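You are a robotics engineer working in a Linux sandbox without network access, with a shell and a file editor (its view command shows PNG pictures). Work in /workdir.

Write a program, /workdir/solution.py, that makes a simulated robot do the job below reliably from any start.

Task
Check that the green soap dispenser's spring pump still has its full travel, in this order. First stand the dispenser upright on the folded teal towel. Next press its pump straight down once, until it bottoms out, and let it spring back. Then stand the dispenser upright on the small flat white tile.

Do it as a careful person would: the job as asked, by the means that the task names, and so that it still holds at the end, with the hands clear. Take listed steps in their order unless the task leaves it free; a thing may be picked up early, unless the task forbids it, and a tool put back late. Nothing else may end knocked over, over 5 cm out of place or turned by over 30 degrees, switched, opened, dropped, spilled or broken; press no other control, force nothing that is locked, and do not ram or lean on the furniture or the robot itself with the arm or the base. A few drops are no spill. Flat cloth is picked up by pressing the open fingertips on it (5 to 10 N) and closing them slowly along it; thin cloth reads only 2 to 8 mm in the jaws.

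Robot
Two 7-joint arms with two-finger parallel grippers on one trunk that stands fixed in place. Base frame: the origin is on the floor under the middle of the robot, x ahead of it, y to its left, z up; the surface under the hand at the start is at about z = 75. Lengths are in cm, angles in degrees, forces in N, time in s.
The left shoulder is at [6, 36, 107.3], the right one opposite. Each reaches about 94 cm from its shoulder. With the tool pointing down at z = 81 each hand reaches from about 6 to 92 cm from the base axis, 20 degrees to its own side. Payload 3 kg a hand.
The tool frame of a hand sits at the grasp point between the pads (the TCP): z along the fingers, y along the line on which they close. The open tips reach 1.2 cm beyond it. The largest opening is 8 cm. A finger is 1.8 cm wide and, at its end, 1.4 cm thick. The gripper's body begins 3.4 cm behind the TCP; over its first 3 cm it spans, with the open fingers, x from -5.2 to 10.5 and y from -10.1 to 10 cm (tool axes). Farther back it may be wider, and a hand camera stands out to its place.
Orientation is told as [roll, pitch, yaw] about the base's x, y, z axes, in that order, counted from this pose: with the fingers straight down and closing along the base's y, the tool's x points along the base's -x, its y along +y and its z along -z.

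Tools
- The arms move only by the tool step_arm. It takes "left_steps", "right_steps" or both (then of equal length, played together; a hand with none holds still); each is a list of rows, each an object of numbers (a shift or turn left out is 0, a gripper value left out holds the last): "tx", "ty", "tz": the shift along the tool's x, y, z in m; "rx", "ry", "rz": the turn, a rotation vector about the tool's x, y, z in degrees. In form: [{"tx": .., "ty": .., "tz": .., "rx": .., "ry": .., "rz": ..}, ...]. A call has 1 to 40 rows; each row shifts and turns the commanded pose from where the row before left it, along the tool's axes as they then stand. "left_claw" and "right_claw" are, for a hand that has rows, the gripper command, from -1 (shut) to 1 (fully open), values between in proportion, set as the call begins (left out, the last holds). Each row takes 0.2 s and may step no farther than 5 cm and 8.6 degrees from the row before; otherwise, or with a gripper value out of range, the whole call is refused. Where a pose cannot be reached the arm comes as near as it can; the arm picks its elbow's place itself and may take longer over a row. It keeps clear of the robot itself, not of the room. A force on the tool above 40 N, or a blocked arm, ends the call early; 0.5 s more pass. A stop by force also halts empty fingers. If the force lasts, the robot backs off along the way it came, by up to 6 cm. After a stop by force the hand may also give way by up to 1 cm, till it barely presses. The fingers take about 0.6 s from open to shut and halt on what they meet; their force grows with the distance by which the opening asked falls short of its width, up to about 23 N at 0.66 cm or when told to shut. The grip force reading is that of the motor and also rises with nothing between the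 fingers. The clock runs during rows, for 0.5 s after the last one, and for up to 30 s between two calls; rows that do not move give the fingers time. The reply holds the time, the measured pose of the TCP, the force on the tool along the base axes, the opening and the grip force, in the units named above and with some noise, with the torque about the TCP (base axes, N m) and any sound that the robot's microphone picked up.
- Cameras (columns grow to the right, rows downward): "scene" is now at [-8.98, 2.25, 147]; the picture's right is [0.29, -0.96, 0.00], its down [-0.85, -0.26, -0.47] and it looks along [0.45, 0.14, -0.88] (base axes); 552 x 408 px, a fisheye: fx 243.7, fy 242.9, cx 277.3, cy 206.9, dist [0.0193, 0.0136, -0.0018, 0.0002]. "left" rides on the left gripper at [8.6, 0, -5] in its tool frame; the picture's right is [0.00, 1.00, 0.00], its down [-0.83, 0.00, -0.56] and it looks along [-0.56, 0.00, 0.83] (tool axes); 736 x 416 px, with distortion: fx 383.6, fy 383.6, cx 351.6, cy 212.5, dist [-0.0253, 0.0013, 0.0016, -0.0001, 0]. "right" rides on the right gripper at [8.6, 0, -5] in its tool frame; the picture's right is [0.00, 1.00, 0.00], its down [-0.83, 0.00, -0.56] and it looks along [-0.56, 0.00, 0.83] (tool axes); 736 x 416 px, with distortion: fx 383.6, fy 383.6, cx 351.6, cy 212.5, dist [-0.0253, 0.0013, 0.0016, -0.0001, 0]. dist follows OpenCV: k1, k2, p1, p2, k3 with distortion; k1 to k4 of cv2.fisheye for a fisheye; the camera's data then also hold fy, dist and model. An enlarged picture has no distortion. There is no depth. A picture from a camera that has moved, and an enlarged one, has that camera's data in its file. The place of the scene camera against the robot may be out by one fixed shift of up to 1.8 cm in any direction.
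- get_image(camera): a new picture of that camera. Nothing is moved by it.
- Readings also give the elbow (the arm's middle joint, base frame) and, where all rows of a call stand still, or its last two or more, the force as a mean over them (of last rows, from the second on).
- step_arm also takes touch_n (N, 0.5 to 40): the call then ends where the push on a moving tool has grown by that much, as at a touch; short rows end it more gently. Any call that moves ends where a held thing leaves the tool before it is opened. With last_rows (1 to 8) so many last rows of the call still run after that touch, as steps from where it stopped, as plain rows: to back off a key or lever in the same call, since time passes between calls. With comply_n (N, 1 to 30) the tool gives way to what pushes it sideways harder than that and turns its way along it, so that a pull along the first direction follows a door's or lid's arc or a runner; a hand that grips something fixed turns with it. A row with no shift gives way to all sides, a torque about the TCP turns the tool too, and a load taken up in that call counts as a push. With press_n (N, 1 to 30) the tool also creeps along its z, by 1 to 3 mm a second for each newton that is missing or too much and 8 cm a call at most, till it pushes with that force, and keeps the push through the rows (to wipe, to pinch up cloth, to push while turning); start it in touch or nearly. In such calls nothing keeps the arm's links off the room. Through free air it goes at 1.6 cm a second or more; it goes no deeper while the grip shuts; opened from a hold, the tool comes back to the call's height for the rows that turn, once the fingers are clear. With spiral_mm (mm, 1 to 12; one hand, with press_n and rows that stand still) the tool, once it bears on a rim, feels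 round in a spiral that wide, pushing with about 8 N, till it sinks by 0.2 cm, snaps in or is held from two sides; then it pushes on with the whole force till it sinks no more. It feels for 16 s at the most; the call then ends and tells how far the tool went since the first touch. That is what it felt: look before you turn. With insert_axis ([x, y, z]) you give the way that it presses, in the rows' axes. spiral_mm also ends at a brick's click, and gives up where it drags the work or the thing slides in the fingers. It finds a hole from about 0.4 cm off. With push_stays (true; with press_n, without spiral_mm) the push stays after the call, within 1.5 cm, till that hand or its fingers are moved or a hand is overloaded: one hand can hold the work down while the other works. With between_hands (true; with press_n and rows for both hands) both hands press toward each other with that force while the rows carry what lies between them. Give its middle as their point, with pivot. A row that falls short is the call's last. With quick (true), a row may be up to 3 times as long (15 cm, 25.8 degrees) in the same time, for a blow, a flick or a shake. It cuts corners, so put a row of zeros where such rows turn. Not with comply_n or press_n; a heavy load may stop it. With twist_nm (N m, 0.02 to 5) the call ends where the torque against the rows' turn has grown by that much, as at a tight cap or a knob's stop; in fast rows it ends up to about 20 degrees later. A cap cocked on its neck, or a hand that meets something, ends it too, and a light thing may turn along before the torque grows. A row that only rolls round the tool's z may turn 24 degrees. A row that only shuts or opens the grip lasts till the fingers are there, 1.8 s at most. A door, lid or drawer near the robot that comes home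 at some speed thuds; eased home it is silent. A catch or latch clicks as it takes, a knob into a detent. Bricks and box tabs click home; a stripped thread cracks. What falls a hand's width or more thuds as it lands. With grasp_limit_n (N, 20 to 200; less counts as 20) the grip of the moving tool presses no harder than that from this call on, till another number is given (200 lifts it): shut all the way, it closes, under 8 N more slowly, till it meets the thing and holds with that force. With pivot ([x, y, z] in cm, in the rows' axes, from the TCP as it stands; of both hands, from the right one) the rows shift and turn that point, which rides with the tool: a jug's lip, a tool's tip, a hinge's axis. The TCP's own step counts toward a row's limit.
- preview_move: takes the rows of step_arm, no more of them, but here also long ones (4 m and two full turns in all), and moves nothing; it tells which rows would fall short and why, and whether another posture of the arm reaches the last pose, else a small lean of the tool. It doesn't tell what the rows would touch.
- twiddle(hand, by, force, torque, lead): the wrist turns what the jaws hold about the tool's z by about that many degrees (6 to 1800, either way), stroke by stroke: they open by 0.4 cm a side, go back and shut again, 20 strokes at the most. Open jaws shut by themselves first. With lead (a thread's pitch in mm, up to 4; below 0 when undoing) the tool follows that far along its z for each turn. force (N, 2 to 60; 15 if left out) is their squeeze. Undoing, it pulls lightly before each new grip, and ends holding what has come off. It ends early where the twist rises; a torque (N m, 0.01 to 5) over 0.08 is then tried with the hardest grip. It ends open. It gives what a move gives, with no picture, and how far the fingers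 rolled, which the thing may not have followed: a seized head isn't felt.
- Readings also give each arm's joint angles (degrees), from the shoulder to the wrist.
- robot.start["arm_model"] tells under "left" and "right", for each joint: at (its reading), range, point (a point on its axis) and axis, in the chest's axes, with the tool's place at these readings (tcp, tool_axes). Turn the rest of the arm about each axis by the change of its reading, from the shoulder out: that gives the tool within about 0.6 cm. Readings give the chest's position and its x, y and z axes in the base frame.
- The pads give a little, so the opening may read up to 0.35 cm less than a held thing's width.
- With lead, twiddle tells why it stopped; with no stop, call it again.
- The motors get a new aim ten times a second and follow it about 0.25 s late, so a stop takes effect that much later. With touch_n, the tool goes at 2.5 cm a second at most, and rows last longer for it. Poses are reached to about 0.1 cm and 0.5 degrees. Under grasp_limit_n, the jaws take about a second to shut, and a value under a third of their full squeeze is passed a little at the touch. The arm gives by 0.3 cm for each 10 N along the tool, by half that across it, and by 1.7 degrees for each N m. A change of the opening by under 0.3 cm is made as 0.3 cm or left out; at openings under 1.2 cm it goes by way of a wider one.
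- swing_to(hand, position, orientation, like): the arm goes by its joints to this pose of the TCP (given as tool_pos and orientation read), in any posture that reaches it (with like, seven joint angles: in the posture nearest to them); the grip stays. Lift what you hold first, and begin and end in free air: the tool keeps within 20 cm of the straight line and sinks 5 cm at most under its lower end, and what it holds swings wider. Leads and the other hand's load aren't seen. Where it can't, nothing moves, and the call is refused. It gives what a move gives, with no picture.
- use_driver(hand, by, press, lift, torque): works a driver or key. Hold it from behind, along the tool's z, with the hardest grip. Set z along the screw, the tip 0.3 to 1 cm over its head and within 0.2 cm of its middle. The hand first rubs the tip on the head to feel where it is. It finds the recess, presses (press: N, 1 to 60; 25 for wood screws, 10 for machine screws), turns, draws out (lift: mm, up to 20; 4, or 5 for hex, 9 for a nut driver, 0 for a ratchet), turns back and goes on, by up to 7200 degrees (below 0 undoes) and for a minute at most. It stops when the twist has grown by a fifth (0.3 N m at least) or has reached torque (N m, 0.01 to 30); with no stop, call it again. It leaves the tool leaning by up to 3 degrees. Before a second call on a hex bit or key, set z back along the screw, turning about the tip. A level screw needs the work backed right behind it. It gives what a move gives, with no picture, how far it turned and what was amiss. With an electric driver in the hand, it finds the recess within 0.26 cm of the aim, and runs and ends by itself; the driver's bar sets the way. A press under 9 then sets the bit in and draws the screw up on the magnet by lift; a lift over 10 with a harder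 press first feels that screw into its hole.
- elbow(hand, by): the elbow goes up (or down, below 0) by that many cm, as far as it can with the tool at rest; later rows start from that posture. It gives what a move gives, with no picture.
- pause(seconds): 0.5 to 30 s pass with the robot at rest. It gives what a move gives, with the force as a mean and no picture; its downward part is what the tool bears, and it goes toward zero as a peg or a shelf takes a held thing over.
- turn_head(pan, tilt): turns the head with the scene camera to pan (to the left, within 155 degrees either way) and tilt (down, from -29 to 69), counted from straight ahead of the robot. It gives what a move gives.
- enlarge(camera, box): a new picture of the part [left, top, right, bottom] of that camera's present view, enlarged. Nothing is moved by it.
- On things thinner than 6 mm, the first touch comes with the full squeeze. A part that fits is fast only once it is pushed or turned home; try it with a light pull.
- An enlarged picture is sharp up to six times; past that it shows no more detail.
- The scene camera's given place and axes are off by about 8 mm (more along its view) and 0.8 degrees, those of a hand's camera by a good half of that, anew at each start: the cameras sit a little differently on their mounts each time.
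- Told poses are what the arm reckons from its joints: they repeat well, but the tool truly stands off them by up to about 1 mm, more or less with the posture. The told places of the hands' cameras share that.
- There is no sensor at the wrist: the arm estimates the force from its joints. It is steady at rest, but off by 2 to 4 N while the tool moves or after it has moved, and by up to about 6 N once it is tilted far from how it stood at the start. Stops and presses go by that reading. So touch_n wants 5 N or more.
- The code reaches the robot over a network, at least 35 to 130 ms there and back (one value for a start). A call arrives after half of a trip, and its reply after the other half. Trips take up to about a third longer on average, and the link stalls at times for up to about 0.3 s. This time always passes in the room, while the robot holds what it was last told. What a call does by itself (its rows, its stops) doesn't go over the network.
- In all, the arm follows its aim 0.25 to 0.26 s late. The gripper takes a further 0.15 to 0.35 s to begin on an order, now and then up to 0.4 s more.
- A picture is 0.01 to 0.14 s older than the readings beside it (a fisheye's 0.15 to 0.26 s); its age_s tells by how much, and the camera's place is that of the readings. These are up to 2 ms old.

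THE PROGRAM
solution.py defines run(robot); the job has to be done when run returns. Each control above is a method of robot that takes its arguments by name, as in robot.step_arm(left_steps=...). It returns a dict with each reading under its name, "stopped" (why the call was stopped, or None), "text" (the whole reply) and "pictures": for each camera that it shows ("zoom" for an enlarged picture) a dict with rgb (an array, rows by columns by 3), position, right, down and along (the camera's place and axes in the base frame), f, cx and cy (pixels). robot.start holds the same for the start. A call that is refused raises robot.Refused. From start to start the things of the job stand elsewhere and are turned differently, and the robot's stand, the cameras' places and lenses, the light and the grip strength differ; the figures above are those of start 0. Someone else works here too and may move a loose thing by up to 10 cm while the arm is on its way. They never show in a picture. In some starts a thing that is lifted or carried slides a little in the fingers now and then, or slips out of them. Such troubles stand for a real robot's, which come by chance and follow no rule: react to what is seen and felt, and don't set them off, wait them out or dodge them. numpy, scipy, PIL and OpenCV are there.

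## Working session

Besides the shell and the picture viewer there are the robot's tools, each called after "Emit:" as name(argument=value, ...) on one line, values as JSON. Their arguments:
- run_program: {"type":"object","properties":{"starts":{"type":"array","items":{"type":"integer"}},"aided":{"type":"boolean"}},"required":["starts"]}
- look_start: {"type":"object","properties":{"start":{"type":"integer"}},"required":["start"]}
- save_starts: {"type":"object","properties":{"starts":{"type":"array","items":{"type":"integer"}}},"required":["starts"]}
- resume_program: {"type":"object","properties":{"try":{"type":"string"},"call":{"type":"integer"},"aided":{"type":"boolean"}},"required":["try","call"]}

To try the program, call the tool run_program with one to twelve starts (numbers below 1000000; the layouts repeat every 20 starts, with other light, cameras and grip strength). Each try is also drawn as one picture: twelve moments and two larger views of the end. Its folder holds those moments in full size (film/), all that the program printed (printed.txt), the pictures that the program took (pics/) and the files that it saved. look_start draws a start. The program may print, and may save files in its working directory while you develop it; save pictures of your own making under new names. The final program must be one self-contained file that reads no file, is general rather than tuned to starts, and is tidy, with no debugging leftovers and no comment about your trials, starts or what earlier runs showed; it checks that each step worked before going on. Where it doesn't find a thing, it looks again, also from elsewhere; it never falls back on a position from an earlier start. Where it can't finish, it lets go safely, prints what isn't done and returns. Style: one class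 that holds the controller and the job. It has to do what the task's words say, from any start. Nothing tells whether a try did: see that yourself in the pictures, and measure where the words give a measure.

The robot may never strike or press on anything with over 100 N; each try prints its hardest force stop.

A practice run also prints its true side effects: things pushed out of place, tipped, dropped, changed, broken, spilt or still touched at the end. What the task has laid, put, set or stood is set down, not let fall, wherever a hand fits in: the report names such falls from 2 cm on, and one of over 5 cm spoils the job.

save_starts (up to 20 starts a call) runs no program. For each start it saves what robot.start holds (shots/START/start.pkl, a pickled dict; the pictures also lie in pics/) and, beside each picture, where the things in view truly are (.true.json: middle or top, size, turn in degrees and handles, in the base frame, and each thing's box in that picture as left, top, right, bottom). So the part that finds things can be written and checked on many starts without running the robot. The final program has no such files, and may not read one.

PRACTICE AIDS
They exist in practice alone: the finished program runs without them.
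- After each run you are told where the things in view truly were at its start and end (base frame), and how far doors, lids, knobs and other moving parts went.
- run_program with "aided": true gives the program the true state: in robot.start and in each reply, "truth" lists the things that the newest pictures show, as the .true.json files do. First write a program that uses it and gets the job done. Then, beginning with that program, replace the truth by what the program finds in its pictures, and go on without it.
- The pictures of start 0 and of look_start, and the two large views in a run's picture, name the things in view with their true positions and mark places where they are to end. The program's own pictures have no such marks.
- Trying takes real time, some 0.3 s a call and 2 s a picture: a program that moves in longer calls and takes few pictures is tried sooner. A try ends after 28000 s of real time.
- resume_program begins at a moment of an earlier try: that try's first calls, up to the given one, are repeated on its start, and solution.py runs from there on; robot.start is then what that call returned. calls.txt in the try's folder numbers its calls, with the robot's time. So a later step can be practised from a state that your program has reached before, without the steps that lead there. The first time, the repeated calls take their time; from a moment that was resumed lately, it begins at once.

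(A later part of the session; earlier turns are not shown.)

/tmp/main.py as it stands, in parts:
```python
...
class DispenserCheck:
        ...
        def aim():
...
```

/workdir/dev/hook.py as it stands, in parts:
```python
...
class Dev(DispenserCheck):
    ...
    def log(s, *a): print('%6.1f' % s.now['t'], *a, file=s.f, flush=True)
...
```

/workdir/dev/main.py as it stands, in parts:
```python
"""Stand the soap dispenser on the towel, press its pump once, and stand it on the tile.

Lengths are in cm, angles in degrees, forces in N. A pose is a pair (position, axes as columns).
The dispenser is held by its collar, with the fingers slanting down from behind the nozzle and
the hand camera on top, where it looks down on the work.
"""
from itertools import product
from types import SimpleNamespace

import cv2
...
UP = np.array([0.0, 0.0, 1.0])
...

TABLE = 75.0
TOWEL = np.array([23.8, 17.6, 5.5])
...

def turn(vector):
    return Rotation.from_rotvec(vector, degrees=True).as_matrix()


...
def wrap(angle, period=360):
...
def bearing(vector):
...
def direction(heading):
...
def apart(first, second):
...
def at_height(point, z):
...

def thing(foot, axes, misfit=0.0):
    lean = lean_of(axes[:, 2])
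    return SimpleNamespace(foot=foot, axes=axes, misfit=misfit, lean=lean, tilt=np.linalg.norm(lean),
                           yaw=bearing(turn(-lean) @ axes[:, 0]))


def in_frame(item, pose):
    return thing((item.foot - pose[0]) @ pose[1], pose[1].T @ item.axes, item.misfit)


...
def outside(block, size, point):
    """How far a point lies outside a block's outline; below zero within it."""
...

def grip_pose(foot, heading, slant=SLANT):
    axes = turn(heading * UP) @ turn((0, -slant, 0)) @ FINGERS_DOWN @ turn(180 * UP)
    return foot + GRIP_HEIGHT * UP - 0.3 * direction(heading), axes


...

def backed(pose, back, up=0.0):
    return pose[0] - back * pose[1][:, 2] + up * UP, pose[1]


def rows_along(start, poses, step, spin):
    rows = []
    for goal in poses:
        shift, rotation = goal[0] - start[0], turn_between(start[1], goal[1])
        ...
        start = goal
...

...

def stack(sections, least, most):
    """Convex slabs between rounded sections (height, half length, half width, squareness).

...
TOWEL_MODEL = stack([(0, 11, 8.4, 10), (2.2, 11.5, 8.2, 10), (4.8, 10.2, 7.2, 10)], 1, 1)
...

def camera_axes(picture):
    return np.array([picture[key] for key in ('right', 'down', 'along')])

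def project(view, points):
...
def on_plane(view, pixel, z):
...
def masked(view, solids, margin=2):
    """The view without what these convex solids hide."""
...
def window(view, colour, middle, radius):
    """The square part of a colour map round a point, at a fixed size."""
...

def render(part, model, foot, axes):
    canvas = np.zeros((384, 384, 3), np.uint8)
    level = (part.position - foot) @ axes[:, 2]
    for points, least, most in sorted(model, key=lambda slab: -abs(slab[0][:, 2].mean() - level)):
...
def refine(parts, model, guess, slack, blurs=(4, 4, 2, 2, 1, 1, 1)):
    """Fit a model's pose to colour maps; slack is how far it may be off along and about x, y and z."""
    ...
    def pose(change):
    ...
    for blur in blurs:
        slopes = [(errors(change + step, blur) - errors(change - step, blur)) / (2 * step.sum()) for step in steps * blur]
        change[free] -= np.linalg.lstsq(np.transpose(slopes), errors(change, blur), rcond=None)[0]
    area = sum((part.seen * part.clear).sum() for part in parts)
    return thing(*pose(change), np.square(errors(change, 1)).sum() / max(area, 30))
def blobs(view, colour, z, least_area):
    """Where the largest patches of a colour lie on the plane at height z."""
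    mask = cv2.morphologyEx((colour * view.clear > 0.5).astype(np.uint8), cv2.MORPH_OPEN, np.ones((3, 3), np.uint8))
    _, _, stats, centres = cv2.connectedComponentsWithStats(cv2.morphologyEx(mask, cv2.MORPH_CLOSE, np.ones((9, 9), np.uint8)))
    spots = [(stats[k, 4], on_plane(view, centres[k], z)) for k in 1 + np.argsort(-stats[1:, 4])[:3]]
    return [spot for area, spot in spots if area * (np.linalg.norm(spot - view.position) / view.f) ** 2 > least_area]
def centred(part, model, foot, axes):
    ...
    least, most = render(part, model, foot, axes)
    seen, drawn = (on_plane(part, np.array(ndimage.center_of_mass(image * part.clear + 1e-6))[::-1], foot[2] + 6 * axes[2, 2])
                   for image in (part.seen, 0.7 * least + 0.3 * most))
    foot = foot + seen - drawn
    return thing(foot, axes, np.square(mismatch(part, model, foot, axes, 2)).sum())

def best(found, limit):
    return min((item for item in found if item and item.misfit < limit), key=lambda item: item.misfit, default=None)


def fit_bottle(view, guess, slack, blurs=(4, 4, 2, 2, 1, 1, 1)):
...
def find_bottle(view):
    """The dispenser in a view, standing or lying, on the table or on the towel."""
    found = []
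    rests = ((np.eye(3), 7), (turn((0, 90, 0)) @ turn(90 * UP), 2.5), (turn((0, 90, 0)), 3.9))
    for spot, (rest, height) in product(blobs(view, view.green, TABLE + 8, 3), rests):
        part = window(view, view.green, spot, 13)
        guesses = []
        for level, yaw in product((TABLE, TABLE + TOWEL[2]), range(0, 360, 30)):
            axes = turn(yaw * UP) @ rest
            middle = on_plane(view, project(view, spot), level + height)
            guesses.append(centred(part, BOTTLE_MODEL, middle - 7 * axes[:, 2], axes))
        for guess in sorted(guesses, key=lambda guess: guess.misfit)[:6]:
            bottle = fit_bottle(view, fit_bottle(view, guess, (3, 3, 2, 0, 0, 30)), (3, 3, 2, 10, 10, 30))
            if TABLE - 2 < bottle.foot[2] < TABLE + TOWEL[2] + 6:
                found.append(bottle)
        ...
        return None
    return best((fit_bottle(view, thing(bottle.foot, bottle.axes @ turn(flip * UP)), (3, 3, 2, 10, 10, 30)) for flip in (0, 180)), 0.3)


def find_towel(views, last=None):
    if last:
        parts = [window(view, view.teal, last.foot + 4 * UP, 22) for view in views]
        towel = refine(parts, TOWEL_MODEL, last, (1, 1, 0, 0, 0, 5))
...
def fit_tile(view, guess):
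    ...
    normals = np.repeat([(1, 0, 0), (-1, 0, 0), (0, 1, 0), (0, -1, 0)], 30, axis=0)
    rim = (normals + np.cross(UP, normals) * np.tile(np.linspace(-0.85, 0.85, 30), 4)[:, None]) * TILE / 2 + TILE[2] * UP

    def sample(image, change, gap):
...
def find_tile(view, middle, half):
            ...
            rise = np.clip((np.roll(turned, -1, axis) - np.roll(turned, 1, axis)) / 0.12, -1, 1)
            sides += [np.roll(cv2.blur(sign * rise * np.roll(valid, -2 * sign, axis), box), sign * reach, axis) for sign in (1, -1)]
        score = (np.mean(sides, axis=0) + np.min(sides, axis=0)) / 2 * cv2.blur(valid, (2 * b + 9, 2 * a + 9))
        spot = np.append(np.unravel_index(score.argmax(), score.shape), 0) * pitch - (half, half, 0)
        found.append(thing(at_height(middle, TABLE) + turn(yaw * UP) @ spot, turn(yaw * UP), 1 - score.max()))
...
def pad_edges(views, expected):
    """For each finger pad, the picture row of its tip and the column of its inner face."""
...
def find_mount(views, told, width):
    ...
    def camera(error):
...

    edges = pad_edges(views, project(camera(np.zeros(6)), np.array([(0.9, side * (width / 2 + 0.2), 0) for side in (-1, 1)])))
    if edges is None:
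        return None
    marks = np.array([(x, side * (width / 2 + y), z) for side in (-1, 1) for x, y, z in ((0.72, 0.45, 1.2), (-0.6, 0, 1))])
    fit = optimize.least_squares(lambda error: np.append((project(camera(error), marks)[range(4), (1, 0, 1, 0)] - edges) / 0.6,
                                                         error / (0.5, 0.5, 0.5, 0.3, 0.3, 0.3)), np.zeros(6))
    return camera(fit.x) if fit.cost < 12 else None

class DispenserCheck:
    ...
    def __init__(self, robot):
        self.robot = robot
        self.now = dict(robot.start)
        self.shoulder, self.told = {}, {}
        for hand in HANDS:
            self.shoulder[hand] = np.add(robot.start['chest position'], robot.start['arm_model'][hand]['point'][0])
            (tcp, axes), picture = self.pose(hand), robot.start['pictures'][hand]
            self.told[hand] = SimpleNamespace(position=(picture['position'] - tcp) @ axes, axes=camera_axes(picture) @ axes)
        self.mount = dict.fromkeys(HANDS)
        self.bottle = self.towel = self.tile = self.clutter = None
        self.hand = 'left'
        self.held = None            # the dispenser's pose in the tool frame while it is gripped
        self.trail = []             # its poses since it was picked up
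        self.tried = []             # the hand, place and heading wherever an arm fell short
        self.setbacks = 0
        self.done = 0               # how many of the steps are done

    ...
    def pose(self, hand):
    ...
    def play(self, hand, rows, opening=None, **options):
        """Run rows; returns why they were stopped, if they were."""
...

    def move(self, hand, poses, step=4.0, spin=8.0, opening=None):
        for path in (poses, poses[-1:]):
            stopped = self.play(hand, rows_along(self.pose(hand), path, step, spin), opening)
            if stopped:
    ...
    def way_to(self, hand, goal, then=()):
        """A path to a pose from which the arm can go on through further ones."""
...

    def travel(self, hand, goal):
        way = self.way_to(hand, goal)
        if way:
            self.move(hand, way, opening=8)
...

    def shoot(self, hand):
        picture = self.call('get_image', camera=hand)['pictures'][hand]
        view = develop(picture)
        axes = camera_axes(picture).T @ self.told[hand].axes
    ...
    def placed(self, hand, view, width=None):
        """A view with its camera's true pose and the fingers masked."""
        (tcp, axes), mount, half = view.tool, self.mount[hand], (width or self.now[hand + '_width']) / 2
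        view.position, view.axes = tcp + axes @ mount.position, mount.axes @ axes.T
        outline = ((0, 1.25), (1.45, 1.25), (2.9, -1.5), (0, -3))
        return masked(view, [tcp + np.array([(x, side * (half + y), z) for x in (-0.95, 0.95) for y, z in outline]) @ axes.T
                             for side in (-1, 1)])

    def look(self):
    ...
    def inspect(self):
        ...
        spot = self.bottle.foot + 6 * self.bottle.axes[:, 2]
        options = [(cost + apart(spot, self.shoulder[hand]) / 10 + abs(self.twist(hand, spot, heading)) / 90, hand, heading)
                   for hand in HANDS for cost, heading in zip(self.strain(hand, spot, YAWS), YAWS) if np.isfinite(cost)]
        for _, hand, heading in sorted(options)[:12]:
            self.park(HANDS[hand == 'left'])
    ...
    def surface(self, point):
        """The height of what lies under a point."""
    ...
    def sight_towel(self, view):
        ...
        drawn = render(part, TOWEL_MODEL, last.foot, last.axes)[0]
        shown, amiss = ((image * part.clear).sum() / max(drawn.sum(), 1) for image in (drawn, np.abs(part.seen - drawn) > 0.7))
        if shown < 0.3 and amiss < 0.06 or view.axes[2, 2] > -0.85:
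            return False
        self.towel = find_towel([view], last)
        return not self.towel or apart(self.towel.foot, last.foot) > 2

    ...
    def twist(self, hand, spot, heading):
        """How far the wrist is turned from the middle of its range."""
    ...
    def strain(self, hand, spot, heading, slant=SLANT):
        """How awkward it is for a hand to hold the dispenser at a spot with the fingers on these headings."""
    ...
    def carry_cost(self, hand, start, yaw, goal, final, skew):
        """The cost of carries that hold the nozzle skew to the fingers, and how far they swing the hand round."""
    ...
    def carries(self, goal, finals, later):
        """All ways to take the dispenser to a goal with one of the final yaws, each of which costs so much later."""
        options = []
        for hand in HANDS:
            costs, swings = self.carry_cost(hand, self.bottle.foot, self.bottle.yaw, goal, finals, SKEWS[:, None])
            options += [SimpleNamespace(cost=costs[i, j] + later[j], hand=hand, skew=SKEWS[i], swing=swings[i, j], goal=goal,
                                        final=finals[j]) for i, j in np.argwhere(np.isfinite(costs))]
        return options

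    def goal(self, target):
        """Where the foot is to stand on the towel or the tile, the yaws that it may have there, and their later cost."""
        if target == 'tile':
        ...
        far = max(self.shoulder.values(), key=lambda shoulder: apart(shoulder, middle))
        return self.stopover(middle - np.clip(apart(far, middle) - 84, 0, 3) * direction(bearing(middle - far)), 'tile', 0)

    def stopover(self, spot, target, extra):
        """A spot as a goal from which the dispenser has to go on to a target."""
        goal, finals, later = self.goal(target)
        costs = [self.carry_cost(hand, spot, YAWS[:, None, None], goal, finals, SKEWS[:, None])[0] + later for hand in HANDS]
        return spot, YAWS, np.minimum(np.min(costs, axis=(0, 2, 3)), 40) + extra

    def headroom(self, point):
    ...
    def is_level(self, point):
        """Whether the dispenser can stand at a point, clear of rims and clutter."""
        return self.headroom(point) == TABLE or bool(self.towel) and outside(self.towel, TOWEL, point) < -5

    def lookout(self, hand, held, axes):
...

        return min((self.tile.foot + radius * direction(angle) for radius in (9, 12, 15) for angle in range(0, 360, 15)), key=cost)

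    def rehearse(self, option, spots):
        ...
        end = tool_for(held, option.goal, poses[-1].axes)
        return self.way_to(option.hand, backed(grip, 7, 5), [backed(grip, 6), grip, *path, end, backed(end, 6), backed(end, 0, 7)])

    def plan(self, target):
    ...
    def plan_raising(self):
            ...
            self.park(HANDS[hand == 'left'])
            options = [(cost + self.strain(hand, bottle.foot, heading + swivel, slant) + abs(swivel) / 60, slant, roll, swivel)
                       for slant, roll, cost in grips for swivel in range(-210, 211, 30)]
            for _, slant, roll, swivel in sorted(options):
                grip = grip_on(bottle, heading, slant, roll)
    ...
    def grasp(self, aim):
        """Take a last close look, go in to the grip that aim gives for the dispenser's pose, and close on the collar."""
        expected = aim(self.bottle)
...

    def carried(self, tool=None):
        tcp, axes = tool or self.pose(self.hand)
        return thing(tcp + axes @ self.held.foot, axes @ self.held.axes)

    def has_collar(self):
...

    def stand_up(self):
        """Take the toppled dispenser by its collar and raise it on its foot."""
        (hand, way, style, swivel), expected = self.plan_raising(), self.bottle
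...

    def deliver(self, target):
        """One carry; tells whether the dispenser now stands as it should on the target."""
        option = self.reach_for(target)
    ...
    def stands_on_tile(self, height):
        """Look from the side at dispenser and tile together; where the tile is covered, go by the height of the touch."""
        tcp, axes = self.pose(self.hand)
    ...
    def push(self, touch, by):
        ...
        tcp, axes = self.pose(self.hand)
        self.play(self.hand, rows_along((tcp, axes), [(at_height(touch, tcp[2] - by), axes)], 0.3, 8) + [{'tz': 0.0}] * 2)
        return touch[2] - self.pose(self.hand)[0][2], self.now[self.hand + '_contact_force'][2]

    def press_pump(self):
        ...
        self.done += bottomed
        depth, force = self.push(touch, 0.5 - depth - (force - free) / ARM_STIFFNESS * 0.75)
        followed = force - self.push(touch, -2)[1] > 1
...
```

```bash
cd /workdir && cp dev/main.py dev/main_v3.py && python - <<'E'
s=open('dev/main.py').read()
def rep(a,b,n=1):
    global s
    assert s.count(a)==n,(s.count(a),a)
    s=s.replace(a,b)
a=s.index('"""Stand the soap'); b=s.index('from itertools')
s='''"""Stand the soap dispenser on the towel, press its pump once, and stand it on the tile.

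Lengths are in cm, angles in degrees, forces in N. A pose is a pair (position, axes as columns).
The hand cameras find dispenser, towel and tile by fitting their known shapes to the pictures.
The dispenser is held by its collar, with the fingers slanting down from behind the nozzle and
the hand camera on top, where it looks down on the work. It is carried low, so that it lands on
its foot if it slips.
"""
'''+s[b:]
a=s.index('TABLE = 75.0'); b=s.index('def turn(vector)')
s=s[:a]+'''TABLE = 75.0                            # height of its top
TOWEL = np.array([23.8, 17.6, 5.5])     # length, width, height
TILE = np.array([9.0, 6.0, 0.6])
COLLAR_WIDTH = 3.0
PUMP_TOP = 16.5                         # over the dispenser's foot
PUMP_TRAVEL = 1.3
FINGERTIP = np.array([-0.8, 0, 1.13])   # the lower edge of the slanting fingers, in the tool frame
ARM_STIFFNESS = 28.0                    # N per cm, upward

SLANT = 47.0                            # of the fingers, from the vertical
GRIP_HEIGHT = 12.75                     # of the grasp point over the dispenser's foot
HEAD_ABOVE_GRIP = 3.5                   # how far the dispenser sinks when the jaws catch it by its head
GRIP_OPENING = 2.35                     # full squeeze on the collar, yet wider than the pump's head
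CLEARANCE = 2.0                         # under the foot of the carried dispenser
STRIDE = 3.0                            # carried between two checks of the grip
CLUTTER_HEIGHT = 10.0                   # assumed for other things on the table
TRAVEL_HEIGHT = 108.0                   # of an empty hand
SKEWS = np.arange(-90, 91, 10)          # between the nozzle and the fingers' heading
YAWS = np.arange(0, 360, 15)
VIEWPOINTS = np.array([[(58, 12), (58, -38)], [(44, 28), (44, -28)], [(42, 10), (42, -46)],
                       [(64, 38), (64, -48)], [(66, 24), (66, -22)]])   # left and right hand
STEPS = ('stand the dispenser on the towel', 'press the pump', 'stand the dispenser on the tile')


# Geometry

'''+s[b:]
rep("(force - free) / ARM_STIFFNESS * 0.75)","(force - free) / ARM_STIFFNESS)")
rep('''def thing(foot, axes, misfit=0.0):
''','''def thing(foot, axes, misfit=0.0):
    """A thing's pose, told by the middle of its underside, and how badly it fits the picture that it is from."""
''')
rep('''def grip_pose(foot, heading, slant=SLANT):
''','''def grip_pose(foot, heading, slant=SLANT):
    """The grip on the collar of a dispenser that stands at a spot."""
''')
rep('''def backed(pose, back, up=0.0):
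''','''def backed(pose, back, up=0.0):
    """A tool pose drawn back along the fingers and raised."""
''')
rep('''def rows_along(start, poses, step, spin):
''','''def rows_along(start, poses, step, spin):
    """Rows for step_arm through poses, each of which shifts and turns by no more than step and spin."""
''')
rep('''def stack(sections, least, most):
''','''# Shapes

def stack(sections, least, most):
''')
rep('''def camera_axes(picture):
''','''# Pictures

def camera_axes(picture):
''')
rep('''def render(part, model, foot, axes):
''','''def render(part, model, foot, axes):
    """The least and the most of its colour that a model shows in a window."""
''')
rep('''def best(found, limit):
''','''def best(found, limit):
    """The thing that fits best, if any fits within the limit."""
''')
rep('''def find_towel(views, last=None):
''','''def find_towel(views, last=None):
    """The towel in these views, sought first where it was last seen."""
''')
rep('''        slopes = [(errors(change + step, blur) - errors(change - step, blur)) / (2 * step.sum()) for step in steps * blur]
''','''        slopes = [(errors(change + step, blur) - errors(change - step, blur)) / (2 * step.sum())
                  for step in steps * blur]
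''')
rep('''    _, _, stats, centres = cv2.connectedComponentsWithStats(cv2.morphologyEx(mask, cv2.MORPH_CLOSE, np.ones((9, 9), np.uint8)))
''','''    mask = cv2.morphologyEx(mask, cv2.MORPH_CLOSE, np.ones((9, 9), np.uint8))
    _, _, stats, centres = cv2.connectedComponentsWithStats(mask)
''')
rep('''    seen, drawn = (on_plane(part, np.array(ndimage.center_of_mass(image * part.clear + 1e-6))[::-1], foot[2] + 6 * axes[2, 2])
                   for image in (part.seen, 0.7 * least + 0.3 * most))
''','''    pixels = [ndimage.center_of_mass(image * part.clear + 1e-6) for image in (part.seen, 0.7 * least + 0.3 * most)]
    seen, drawn = (on_plane(part, np.flip(pixel), foot[2] + 6 * axes[2, 2]) for pixel in pixels)
''')
rep('''    return best((fit_bottle(view, thing(bottle.foot, bottle.axes @ turn(flip * UP)), (3, 3, 2, 10, 10, 30)) for flip in (0, 180)), 0.3)
''','''    guesses = [thing(bottle.foot, bottle.axes @ turn(flip * UP)) for flip in (0, 180)]
    return best((fit_bottle(view, guess, loose) for guess in guesses), 0.3)
''')
rep('''            bottle = fit_bottle(view, fit_bottle(view, guess, (3, 3, 2, 0, 0, 30)), (3, 3, 2, 10, 10, 30))
''','''            bottle = fit_bottle(view, fit_bottle(view, guess, (3, 3, 2, 0, 0, 30)), loose)
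''')
rep('''    found = []
    rests = (''','''    found, loose = [], (3, 3, 2, 10, 10, 30)
    rests = (''')
rep('''    found = []
    for view in views:
        for spot in blobs(view, view.teal, TABLE + 4, 100)[:1]:
            parts = [window(other, other.teal, spot, 22) for other in views]
            guesses = [refine(parts, TOWEL_MODEL, thing(at_height(spot, TABLE), turn(yaw * UP)), (5, 5, 0, 0, 0, 30), (8, 8, 4))
                       for yaw in (0, 45, 90, 135)]
            found.append(refine(parts, TOWEL_MODEL, best(guesses, np.inf), (5, 5, 0, 0, 0, 30)))
''','''    found, loose = [], (5, 5, 0, 0, 0, 30)
    for view in views:
        for spot in blobs(view, view.teal, TABLE + 4, 100)[:1]:
            parts = [window(other, other.teal, spot, 22) for other in views]
            guesses = [refine(parts, TOWEL_MODEL, thing(at_height(spot, TABLE), turn(yaw * UP)), loose, (8, 8, 4))
                       for yaw in (0, 45, 90, 135)]
            found.append(refine(parts, TOWEL_MODEL, best(guesses, np.inf), loose))
''')
rep('''    rim = (normals + np.cross(UP, normals) * np.tile(np.linspace(-0.85, 0.85, 30), 4)[:, None]) * TILE / 2 + TILE[2] * UP
''','''    along = np.cross(UP, normals) * np.tile(np.linspace(-0.85, 0.85, 30), 4)[:, None]
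    rim = (normals + along) * TILE / 2 + TILE[2] * UP
''')
rep('''            sides += [np.roll(cv2.blur(sign * rise * np.roll(valid, -2 * sign, axis), box), sign * reach, axis) for sign in (1, -1)]
''','''            sides += [np.roll(cv2.blur(sign * rise * np.roll(valid, -2 * sign, axis), box), sign * reach, axis)
                      for sign in (1, -1)]
''')
rep('''    edges = pad_edges(views, project(camera(np.zeros(6)), np.array([(0.9, side * (width / 2 + 0.2), 0) for side in (-1, 1)])))
    if edges is None:
        return None
    marks = np.array([(x, side * (width / 2 + y), z) for side in (-1, 1) for x, y, z in ((0.72, 0.45, 1.2), (-0.6, 0, 1))])
    fit = optimize.least_squares(lambda error: np.append((project(camera(error), marks)[range(4), (1, 0, 1, 0)] - edges) / 0.6,
                                                         error / (0.5, 0.5, 0.5, 0.3, 0.3, 0.3)), np.zeros(6))
''','''    def on_pads(*points):
        return np.array([(x, side * (width / 2 + y), z) for side in (-1, 1) for x, y, z in points])

    def errors(error):
        marks = project(camera(error), on_pads((0.72, 0.45, 1.2), (-0.6, 0, 1)))[range(4), (1, 0, 1, 0)]
        return np.append((marks - edges) / 0.6, error / (0.5, 0.5, 0.5, 0.3, 0.3, 0.3))

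    edges = pad_edges(views, project(camera(np.zeros(6)), on_pads((0.9, 0.2, 0))))
    if edges is None:
        return None
    fit = optimize.least_squares(errors, np.zeros(6))
''')
rep('''            self.told[hand] = SimpleNamespace(position=(picture['position'] - tcp) @ axes, axes=camera_axes(picture) @ axes)
        self.mount = dict.fromkeys(HANDS)
''','''            self.told[hand] = SimpleNamespace(position=(picture['position'] - tcp) @ axes,
                                              axes=camera_axes(picture) @ axes)
''')
rep('''        self.now = dict(robot.start)
        self.shoulder, self.told = {}, {}
''','''        self.now = dict(robot.start)        # the newest readings
        self.shoulder = {}
        self.told = {}                      # each camera's pose in its tool frame, as the robot tells it
        self.mount = dict.fromkeys(HANDS)   # and as measured
''')
rep("self.held = None            # the","self.held = None                    # the")
rep("self.trail = []             # its","self.trail = []                     # its")
rep("self.tried = []             # the","self.tried = []                     # the")
rep("self.done = 0               # how","self.done = 0                       # how")
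rep('''        (tcp, axes), mount, half = view.tool, self.mount[hand], (width or self.now[hand + '_width']) / 2
''','''        (tcp, axes), mount, half = view.tool, self.mount[hand], (width or self.now[hand + '_width']) / 2
''')
rep('''        outline = ((0, 1.25), (1.45, 1.25), (2.9, -1.5), (0, -3))
        return masked(view, [tcp + np.array([(x, side * (half + y), z) for x in (-0.95, 0.95) for y, z in outline]) @ axes.T
                             for side in (-1, 1)])
''','''        outline = ((0, 1.25), (1.45, 1.25), (2.9, -1.5), (0, -3))
        finger = np.array([(x, half + y, z) for x in (-0.95, 0.95) for y, z in outline])
        return masked(view, [tcp + finger * (1, side, 1) @ axes.T for side in (-1, 1)])
''')
rep('''        options = [(cost + apart(spot, self.shoulder[hand]) / 10 + abs(self.twist(hand, spot, heading)) / 90, hand, heading)
                   for hand in HANDS for cost, heading in zip(self.strain(hand, spot, YAWS), YAWS) if np.isfinite(cost)]
''','''        options = []
        for hand in HANDS:
            costs = (self.strain(hand, spot, YAWS) + apart(spot, self.shoulder[hand]) / 10
                     + np.abs(self.twist(hand, spot, YAWS)) / 90)
            options += [(cost, hand, heading) for cost, heading in zip(costs, YAWS) if np.isfinite(cost)]
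''')
rep('''        shown, amiss = ((image * part.clear).sum() / max(drawn.sum(), 1) for image in (drawn, np.abs(part.seen - drawn) > 0.7))
        if shown < 0.3 and amiss < 0.06 or view.axes[2, 2] > -0.85:
''','''        shown, amiss = ((image * part.clear).sum() / max(drawn.sum(), 1)
                        for image in (drawn, np.abs(part.seen - drawn) > 0.7))
        if (shown < 0.3 and amiss < 0.06) or view.axes[2, 2] > -0.85:
''')
rep('''            options += [SimpleNamespace(cost=costs[i, j] + later[j], hand=hand, skew=SKEWS[i], swing=swings[i, j], goal=goal,
                                        final=finals[j]) for i, j in np.argwhere(np.isfinite(costs))]
''','''            options += [SimpleNamespace(cost=costs[i, j] + later[j], hand=hand, skew=SKEWS[i], swing=swings[i, j],
                                        goal=goal, final=finals[j]) for i, j in np.argwhere(np.isfinite(costs))]
''')
rep('''"""Where the foot is to stand on the towel or the tile, the yaws that it may have there, and their later cost."""''','''"""Where the foot is to stand on towel or tile, the yaws that it may have there, and their later cost."""''')
rep('''        return self.stopover(middle - np.clip(apart(far, middle) - 84, 0, 3) * direction(bearing(middle - far)), 'tile', 0)
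''','''        nearer = np.clip(apart(far, middle) - 84, 0, 3) * direction(bearing(far - middle))
        return self.stopover(middle + nearer, 'tile', 0)
''')
rep('''        costs = [self.carry_cost(hand, spot, YAWS[:, None, None], goal, finals, SKEWS[:, None])[0] + later for hand in HANDS]
''','''        costs = [self.carry_cost(hand, spot, YAWS[:, None, None], goal, finals, SKEWS[:, None])[0] + later
                 for hand in HANDS]
''')
rep('''        return min((self.tile.foot + radius * direction(angle) for radius in (9, 12, 15) for angle in range(0, 360, 15)), key=cost)
''','''        return min((self.tile.foot + radius * direction(angle) for radius in (9, 12, 15) for angle in YAWS), key=cost)
''')
rep('''        return self.way_to(option.hand, backed(grip, 7, 5), [backed(grip, 6), grip, *path, end, backed(end, 6), backed(end, 0, 7)])
''','''        then = [backed(grip, 6), grip, *path, end, backed(end, 6), backed(end, 0, 7)]
        return self.way_to(option.hand, backed(grip, 7, 5), then)
''')
rep('''            options = [(cost + self.strain(hand, bottle.foot, heading + swivel, slant) + abs(swivel) / 60, slant, roll, swivel)
                       for slant, roll, cost in grips for swivel in range(-210, 211, 30)]
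''','''            options = [(cost + self.strain(hand, bottle.foot, heading + swivel, slant) + abs(swivel) / 60,
                        slant, roll, swivel) for slant, roll, cost in grips for swivel in range(-210, 211, 30)]
''')
rep('''"""Take a last close look, go in to the grip that aim gives for the dispenser's pose, and close on the collar."""''','''"""Take a last close look, go in to the grip that aim gives for the dispenser, and close on the collar."""''')
rep('''"""Look from the side at dispenser and tile together; where the tile is covered, go by the height of the touch."""''','''"""Look at dispenser and tile from the side; where the tile is covered, go by the height of the touch."""''')
rep('''        self.play(self.hand, rows_along((tcp, axes), [(at_height(touch, tcp[2] - by), axes)], 0.3, 8) + [{'tz': 0.0}] * 2)
''','''        rows = rows_along((tcp, axes), [(at_height(touch, tcp[2] - by), axes)], 0.3, 8)
        self.play(self.hand, rows + [{'tz': 0.0}] * 2)
''')
rep('''    def move(self, hand, poses, step=4.0, spin=8.0, opening=None):
''','''    def move(self, hand, poses, step=4.0, spin=8.0, opening=None):
        """Go through poses and check that the last one is reached."""
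''')
rep('''    def travel(self, hand, goal):
''','''    def travel(self, hand, goal):
        """Take an empty hand to a pose in free air."""
''')
rep('''    def shoot(self, hand):
''','''    def shoot(self, hand):
        """A new view of a hand's camera, with the tool's pose at that moment."""
''')
rep('''    def carried(self, tool=None):
''','''    def carried(self, tool=None):
        """The held dispenser's pose."""
''')
rep('''    def stand_up(self):
''','''    def stand_up(self):
''')
rep('''    def deliver(self, target):
''','''    # The job

    def deliver(self, target):
''')
open('dev/main.py','w').write(s)
E
awk 'length>120{print NR": "length": "$0}' dev/main.py; sed -n '/    # Handling/,$p' dev/main.py
```

```text
    # Handling

    def reach_for(self, target):
        """Bring a hand over the dispenser, ready for a carry that suits how it stands when seen from close by."""
        for _ in range(4):
            option, expected = self.plan(target), self.bottle
            self.hand = option.hand
            self.move(self.hand, option.way, opening=8)
            self.sight_bottle()
            if not self.towel or self.bottle.tilt > 20:
                break
            if apart(self.bottle.foot, expected.foot) < 2 and abs(wrap(self.bottle.yaw - expected.yaw)) < 12:
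                option.swing -= wrap(self.bottle.yaw - expected.yaw)
                return option
        raise RuntimeError('things are not as they were')

    def grasp(self, aim):
        """Take a last close look, go in to the grip that aim gives for the dispenser, and close on the collar."""
        expected = aim(self.bottle)
        self.move(self.hand, [backed(expected, 6)], step=2.5)
        self.sight_bottle()
        grip = aim(self.bottle)
        if np.linalg.norm(grip[0] - expected[0]) > 1 or np.linalg.norm(turn_between(grip[1], expected[1])) > 10:
            raise RuntimeError('the dispenser has moved')
        self.move(self.hand, [backed(grip, 5), grip], step=1.5)
        self.rest(self.hand, 2, COLLAR_WIDTH + 0.8)
        self.rest(self.hand, 3, GRIP_OPENING)
        self.held, self.trail = in_frame(self.bottle, self.pose(self.hand)), []
        self.check_grip()

    def carried(self, tool=None):
        """The held dispenser's pose."""
        tcp, axes = tool or self.pose(self.hand)
        return thing(tcp + axes @ self.held.foot, axes @ self.held.axes)

    def has_collar(self):
        return abs(self.now[self.hand + '_width'] - COLLAR_WIDTH) < 0.25 and self.now[self.hand + '_grip_force'] > 5

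    def check_grip(self):
        if not self.has_collar():
            self.rest(self.hand, 1)
        if not self.has_collar():
            raise RuntimeError('the collar is not in the jaws')

    def sight_held(self):
        """Measure how the dispenser sits in the fingers; returns the view past it."""
        view = self.look()
        seen = best([fit_bottle(view, self.carried(view.tool), (0.3, 0.3, 0, 2, 2, 6), (3, 2, 1, 1, 1))], 0.2)
        if seen:
            self.held = in_frame(seen, view.tool)
        return past_bottle(view, self.carried(view.tool))

    def bring(self, foot, axes):
        self.move(self.hand, [tool_for(self.held, foot, axes)], step=1.6, spin=7.5)
        self.check_grip()

    def pass_through(self, foot, axes):
        self.bring(foot, axes)
        self.trail.append((foot, axes))

    def carry(self, goal, swing):
        """Take the dispenser to a spot, with an eye on the grip and on the towel."""
        poses = self.course(self.carried(), goal, swing)
        for k, pose in enumerate(poses):
            self.pass_through(pose.foot, pose.axes)
            if (k % 2 or pose is poses[-1]) and self.sight_towel(self.sight_held()):
                raise RuntimeError('the towel has moved')

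    def lower(self, level):
        """Lower the foot toward a level till it bears on something; tells whether it does.

        A touch well above the level, as after a slide in the fingers, is felt for a second time.
        """
        for _ in range(4):
            pose, height = self.pose(self.hand), self.carried().foot[2]
            if not self.play(self.hand, rows_along(pose, [backed(pose, 0, level - 0.8 - height)], 0.15, 8), touch_n=5):
                return False
            if not (self.has_collar() and level + 0.4 < self.carried().foot[2] < height - 0.2):
                break
        return True

    def set_down(self, foot, axes):
        """Lower the dispenser till it stands, and let go; returns the height at which it touched."""
        self.bring(foot + CLEARANCE * UP, axes)
        touched = self.lower(foot[2])
        self.check_grip()
        if not touched:
            raise RuntimeError('the dispenser has not touched down')
        height = self.carried().foot[2]
        self.let_go()
        return height

    def let_go(self):
        bottle = self.carried()
        self.bottle = thing(at_height(bottle.foot, self.surface(bottle.foot)), turn(bottle.yaw * UP))
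        self.rest(self.hand, 2, COLLAR_WIDTH + 0.8)
        self.rest(self.hand, 2, 8)
        self.held = None
        self.move(self.hand, [backed(self.pose(self.hand), 6), backed(self.pose(self.hand), 7, 5)], step=2)

    def make_safe(self):
        """After a setback, put what the hand holds on the last level spot that it passed, and draw the hand clear."""
        pose = self.pose(self.hand)
        if not self.held and pose[0][2] < TRAVEL_HEIGHT - 2:
            self.play(self.hand, rows_along(pose, [backed(pose, 4), backed(pose, 4, 5)], 2, 8), 8)
        while self.held:
            self.rest(self.hand, 1)
            if self.has_collar() and self.trail:
                self.bring(*self.trail.pop())
            bottle, here = self.carried(), not (self.has_collar() and self.trail)
            if here or bottle.tilt < 5 and self.is_level(bottle.foot):
                level = self.surface(bottle.foot) + (0 if self.has_collar() else HEAD_ABOVE_GRIP)
                if bottle.foot[2] < level - 0.5 or self.now[self.hand + '_grip_force'] < 5 or self.lower(level) or here:
                    self.let_go()
                    self.sight_bottle()

    def stand_up(self):
        """Take the toppled dispenser by its collar and raise it on its foot."""
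        (hand, way, style, swivel), expected = self.plan_raising(), self.bottle
        self.hand = hand
        self.move(hand, way, opening=8)
        self.sight_bottle()
        if self.bottle.axes[:, 2] @ expected.axes[:, 2] < 0.9:
            raise RuntimeError('the dispenser lies otherwise than it seemed')
        self.grasp(lambda bottle: grip_on(bottle, bearing(bottle.axes[:, 2]), *style))
        for pose in raising(self.bottle, swivel):
            self.pass_through(pose.foot, pose.axes)
        start = self.carried()
        spots = [start.foot + radius * direction(angle) for radius in range(0, 16, 3) for angle in range(-90, 91, 30)]
        spot = next(filter(self.is_level, spots), self.towel.foot)
        self.carry(spot, 0)
        self.set_down(at_height(spot, self.surface(spot)), turn(start.yaw * UP))
        self.inspect()

    def sight_tile(self):
        """Measure the tile past the held dispenser, going back the way that it came while the tile does not show."""
        last = self.tile
        while self.trail:
            view = self.sight_held()
            self.tile = find_tile(view, last.foot, 18) or best([fit_tile(view, last)], 0.3)
            if self.tile:
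                return
            self.bring(*self.trail.pop())
        raise RuntimeError('the tile is not where it was')

    # The job

    def deliver(self, target):
        """One carry; tells whether the dispenser now stands as it should on the target."""
        option = self.reach_for(target)
        self.grasp(lambda bottle: grip_on(bottle, bottle.yaw - option.skew))
        goal, final = option.goal, option.final
        if option.target == 'tile':
            self.carry(option.lookout, option.swing)
            self.sight_tile()
            goal, final = self.goal('tile')[0], final + wrap(self.tile.yaw - final, 180)
            self.carry(goal, wrap(final - self.carried().yaw))
        else:
            self.carry(goal, option.swing)
        height = self.set_down(goal, turn(final * UP))
        self.sight_bottle()
        if self.bottle.tilt > 0.1 or option.target != target:
            return False
        return self.stands_on_tile(height) if target == 'tile' else self.stands_on_towel()

    def stands_on_towel(self):
        return bool(self.towel) and self.bottle.tilt < 0.1 and outside(self.towel, TOWEL, self.bottle.foot) < -4.5

    def stands_on_tile(self, height):
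        """Look at dispenser and tile from the side; where the tile is covered, go by the height of the touch."""
        tcp, axes = self.pose(self.hand)
        way = self.way_to(self.hand, (at_height(tcp, TRAVEL_HEIGHT) - 9 * direction(bearing(axes[:, 2])), axes))
        if way:
            self.move(self.hand, way)
        view = past_bottle(self.sight_bottle(), self.bottle, 2)
        self.tile = (find_tile(view, self.tile.foot, 18) or best([fit_tile(view, self.tile)], 0.4)
                     or height > TABLE + TILE[2] / 2 and self.tile)
        if not self.tile:
            raise RuntimeError('the tile is not where it was')
        corners = self.bottle.foot + BOTTLE_MODEL[0][0][:32] @ self.bottle.axes.T
        return self.bottle.tilt < 0.1 and max(outside(self.tile, TILE, corner) for corner in corners) < -0.1

    def push(self, touch, by):
        """Go straight down by so much over the pump; returns the depth reached and the upward force."""
        tcp, axes = self.pose(self.hand)
        rows = rows_along((tcp, axes), [(at_height(touch, tcp[2] - by), axes)], 0.3, 8)
        self.play(self.hand, rows + [{'tz': 0.0}] * 2)
        return touch[2] - self.pose(self.hand)[0][2], self.now[self.hand + '_contact_force'][2]

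    def press_pump(self):
        """Press the pump to its stop with the shut fingertips and let it rise."""
        hand, axes = self.hand, self.pose(self.hand)[1]
        touch = self.bottle.foot + PUMP_TOP * UP - axes @ FINGERTIP
        self.move(hand, [(touch + 3 * UP, axes)], opening=0)
        self.move(hand, [(touch + 0.5 * UP, axes)], step=1)
        depth, free = self.push(touch, 0)
        depths, bottomed = [depth] * 2, False
        while not bottomed and depths[-1] < PUMP_TRAVEL + 0.6 and len(depths) < 20:
            depth, force = self.push(touch, max(0.2, PUMP_TRAVEL - 0.1 - depths[-1]))
            depths.append(depth)
            bottomed = force - free > 32 or (force - free > 4 and depth - depths[-3] < 0.09)
        self.done += bottomed
        depth, force = self.push(touch, 0.5 - depth - (force - free) / ARM_STIFFNESS)
        followed = force - self.push(touch, -2)[1] > 1
        if bottomed:
            print(f'The pump bottomed out {max(depths):.1f} cm down (full travel: {PUMP_TRAVEL} cm)',
                  'and sprang back.' if followed else 'but was not felt to spring back.')
        self.move(hand, [(touch + 3 * UP, axes)])
        self.move(hand, [backed(grip_pose(self.bottle.foot, bearing(axes[:, 2])), 7, 5)], opening=8)
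        self.sight_bottle()
        if not bottomed:
            raise RuntimeError('the pump was missed')

    def advance(self):
        """Do the next thing that the state of the job calls for."""
        if not (self.bottle and self.towel and self.tile):
            self.survey()
            self.inspect()
        elif self.bottle.tilt > 20:
            self.stand_up()
        elif self.done == 2:
            self.done += self.deliver('tile')
        elif self.done == 1 and self.stands_on_towel():
            self.press_pump()
        else:
            self.done = int(self.deliver('towel'))

    def attempt(self, action):
        """Tells whether an action went through without a setback."""
        try:
            action()
        except (RuntimeError, self.robot.Refused) as error:
            print(f'Setback: {error}.')
            self.setbacks += 1
            return False
        return True

    def run(self):
        for _ in range(24):
            if self.done == len(STEPS):
                break
            if not self.attempt(self.advance):
                any(self.attempt(self.make_safe) for _ in range(40))
        self.attempt(lambda: self.park(self.hand))
        print('Not done: ' + '; '.join(STEPS[self.done:]) + '.' if STEPS[self.done:] else 'All steps are done.')


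def run(robot):
    DispenserCheck(robot).run()
```

```bash
cd /workdir && python - <<'E'
s=open('dev/main.py').read()
def rep(a,b,n=1):
    global s
    assert s.count(a)==n,(s.count(a),a)
    s=s.replace(a,b)
rep('''def in_frame(item, pose):
''','''def displaced(item, before):
    return not item or apart(item.foot, before.foot) > 2


def in_frame(item, pose):
''')
rep("return not self.towel or apart(self.towel.foot, last.foot) > 2","return displaced(self.towel, last)")
rep('''            option, expected = self.plan(target), self.bottle
''','''            option, bottle, towel = self.plan(target), self.bottle, self.towel
''')
rep('''            if apart(self.bottle.foot, expected.foot) < 2 and abs(wrap(self.bottle.yaw - expected.yaw)) < 12:
                option.swing -= wrap(self.bottle.yaw - expected.yaw)
                return option
''','''            turned = wrap(self.bottle.yaw - bottle.yaw)
            if not (displaced(self.bottle, bottle) or displaced(self.towel, towel) or abs(turned) > 12):
                option.swing -= turned
                return option
''')
rep('''        expected = aim(self.bottle)
''','''        expected, towel = aim(self.bottle), self.towel
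''')
rep('''            raise RuntimeError('the dispenser has moved')
''','''            raise RuntimeError('the dispenser has moved')
        if displaced(self.towel, towel):
            raise RuntimeError('the towel has moved')
''')
rep("except (RuntimeError, self.robot.Refused) as error:","except (RuntimeError, ValueError, cv2.error, self.robot.Refused) as error:")
rep('''            if here or bottle.tilt < 5 and self.is_level(bottle.foot):
                level = self.surface(bottle.foot) + (0 if self.has_collar() else HEAD_ABOVE_GRIP)
                if bottle.foot[2] < level - 0.5 or self.now[self.hand + '_grip_force'] < 5 or self.lower(level) or here:
''','''            if here or (bottle.tilt < 5 and self.is_level(bottle.foot)):
                level = self.surface(bottle.foot) + (0 if self.has_collar() else HEAD_ABOVE_GRIP)
                down = bottle.foot[2] < level - 0.5 or self.now[self.hand + '_grip_force'] < 5
                if down or self.lower(level) or here:
''')
rep("or height > TABLE + TILE[2] / 2 and self.tile)","or (self.tile if height > TABLE + TILE[2] / 2 else None))")
rep("return self.headroom(point) == TABLE or bool(self.towel) and outside(self.towel, TOWEL, point) < -5","return self.headroom(point) == TABLE or (bool(self.towel) and outside(self.towel, TOWEL, point) < -5)")
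open('dev/main.py','w').write(s)
E
cat > dev/moved2.py <<'E'
def _shift(s, name):
    if not hasattr(s, 'rng'): s.rng = np.random.default_rng(int(s.robot.start['left_tool_pos'][0] * 100 + s.robot.start['left_tool_pos'][1] * 1e4))
    if name in s.__dict__.setdefault('shifted', []): return
    s.shifted.append(name); x = getattr(s, name); d = s.rng.uniform(4, 10) * direction(s.rng.uniform(0, 360))
    setattr(s, name, thing(x.foot + d, turn(s.rng.uniform(-30, 30) * UP) @ x.axes)); s.log('MOVED', name, d)
_in = Dev.inspect
def _inspect(s):
    _in(s); _shift(s, 'bottle'); _shift(s, 'tile'); _shift(s, 'towel')
Dev.inspect = _inspect
E
cat dev/main.py dev/hook.py dev/moved2.py > solution.py; python -c "import solution"
```

```text
(no output)
```

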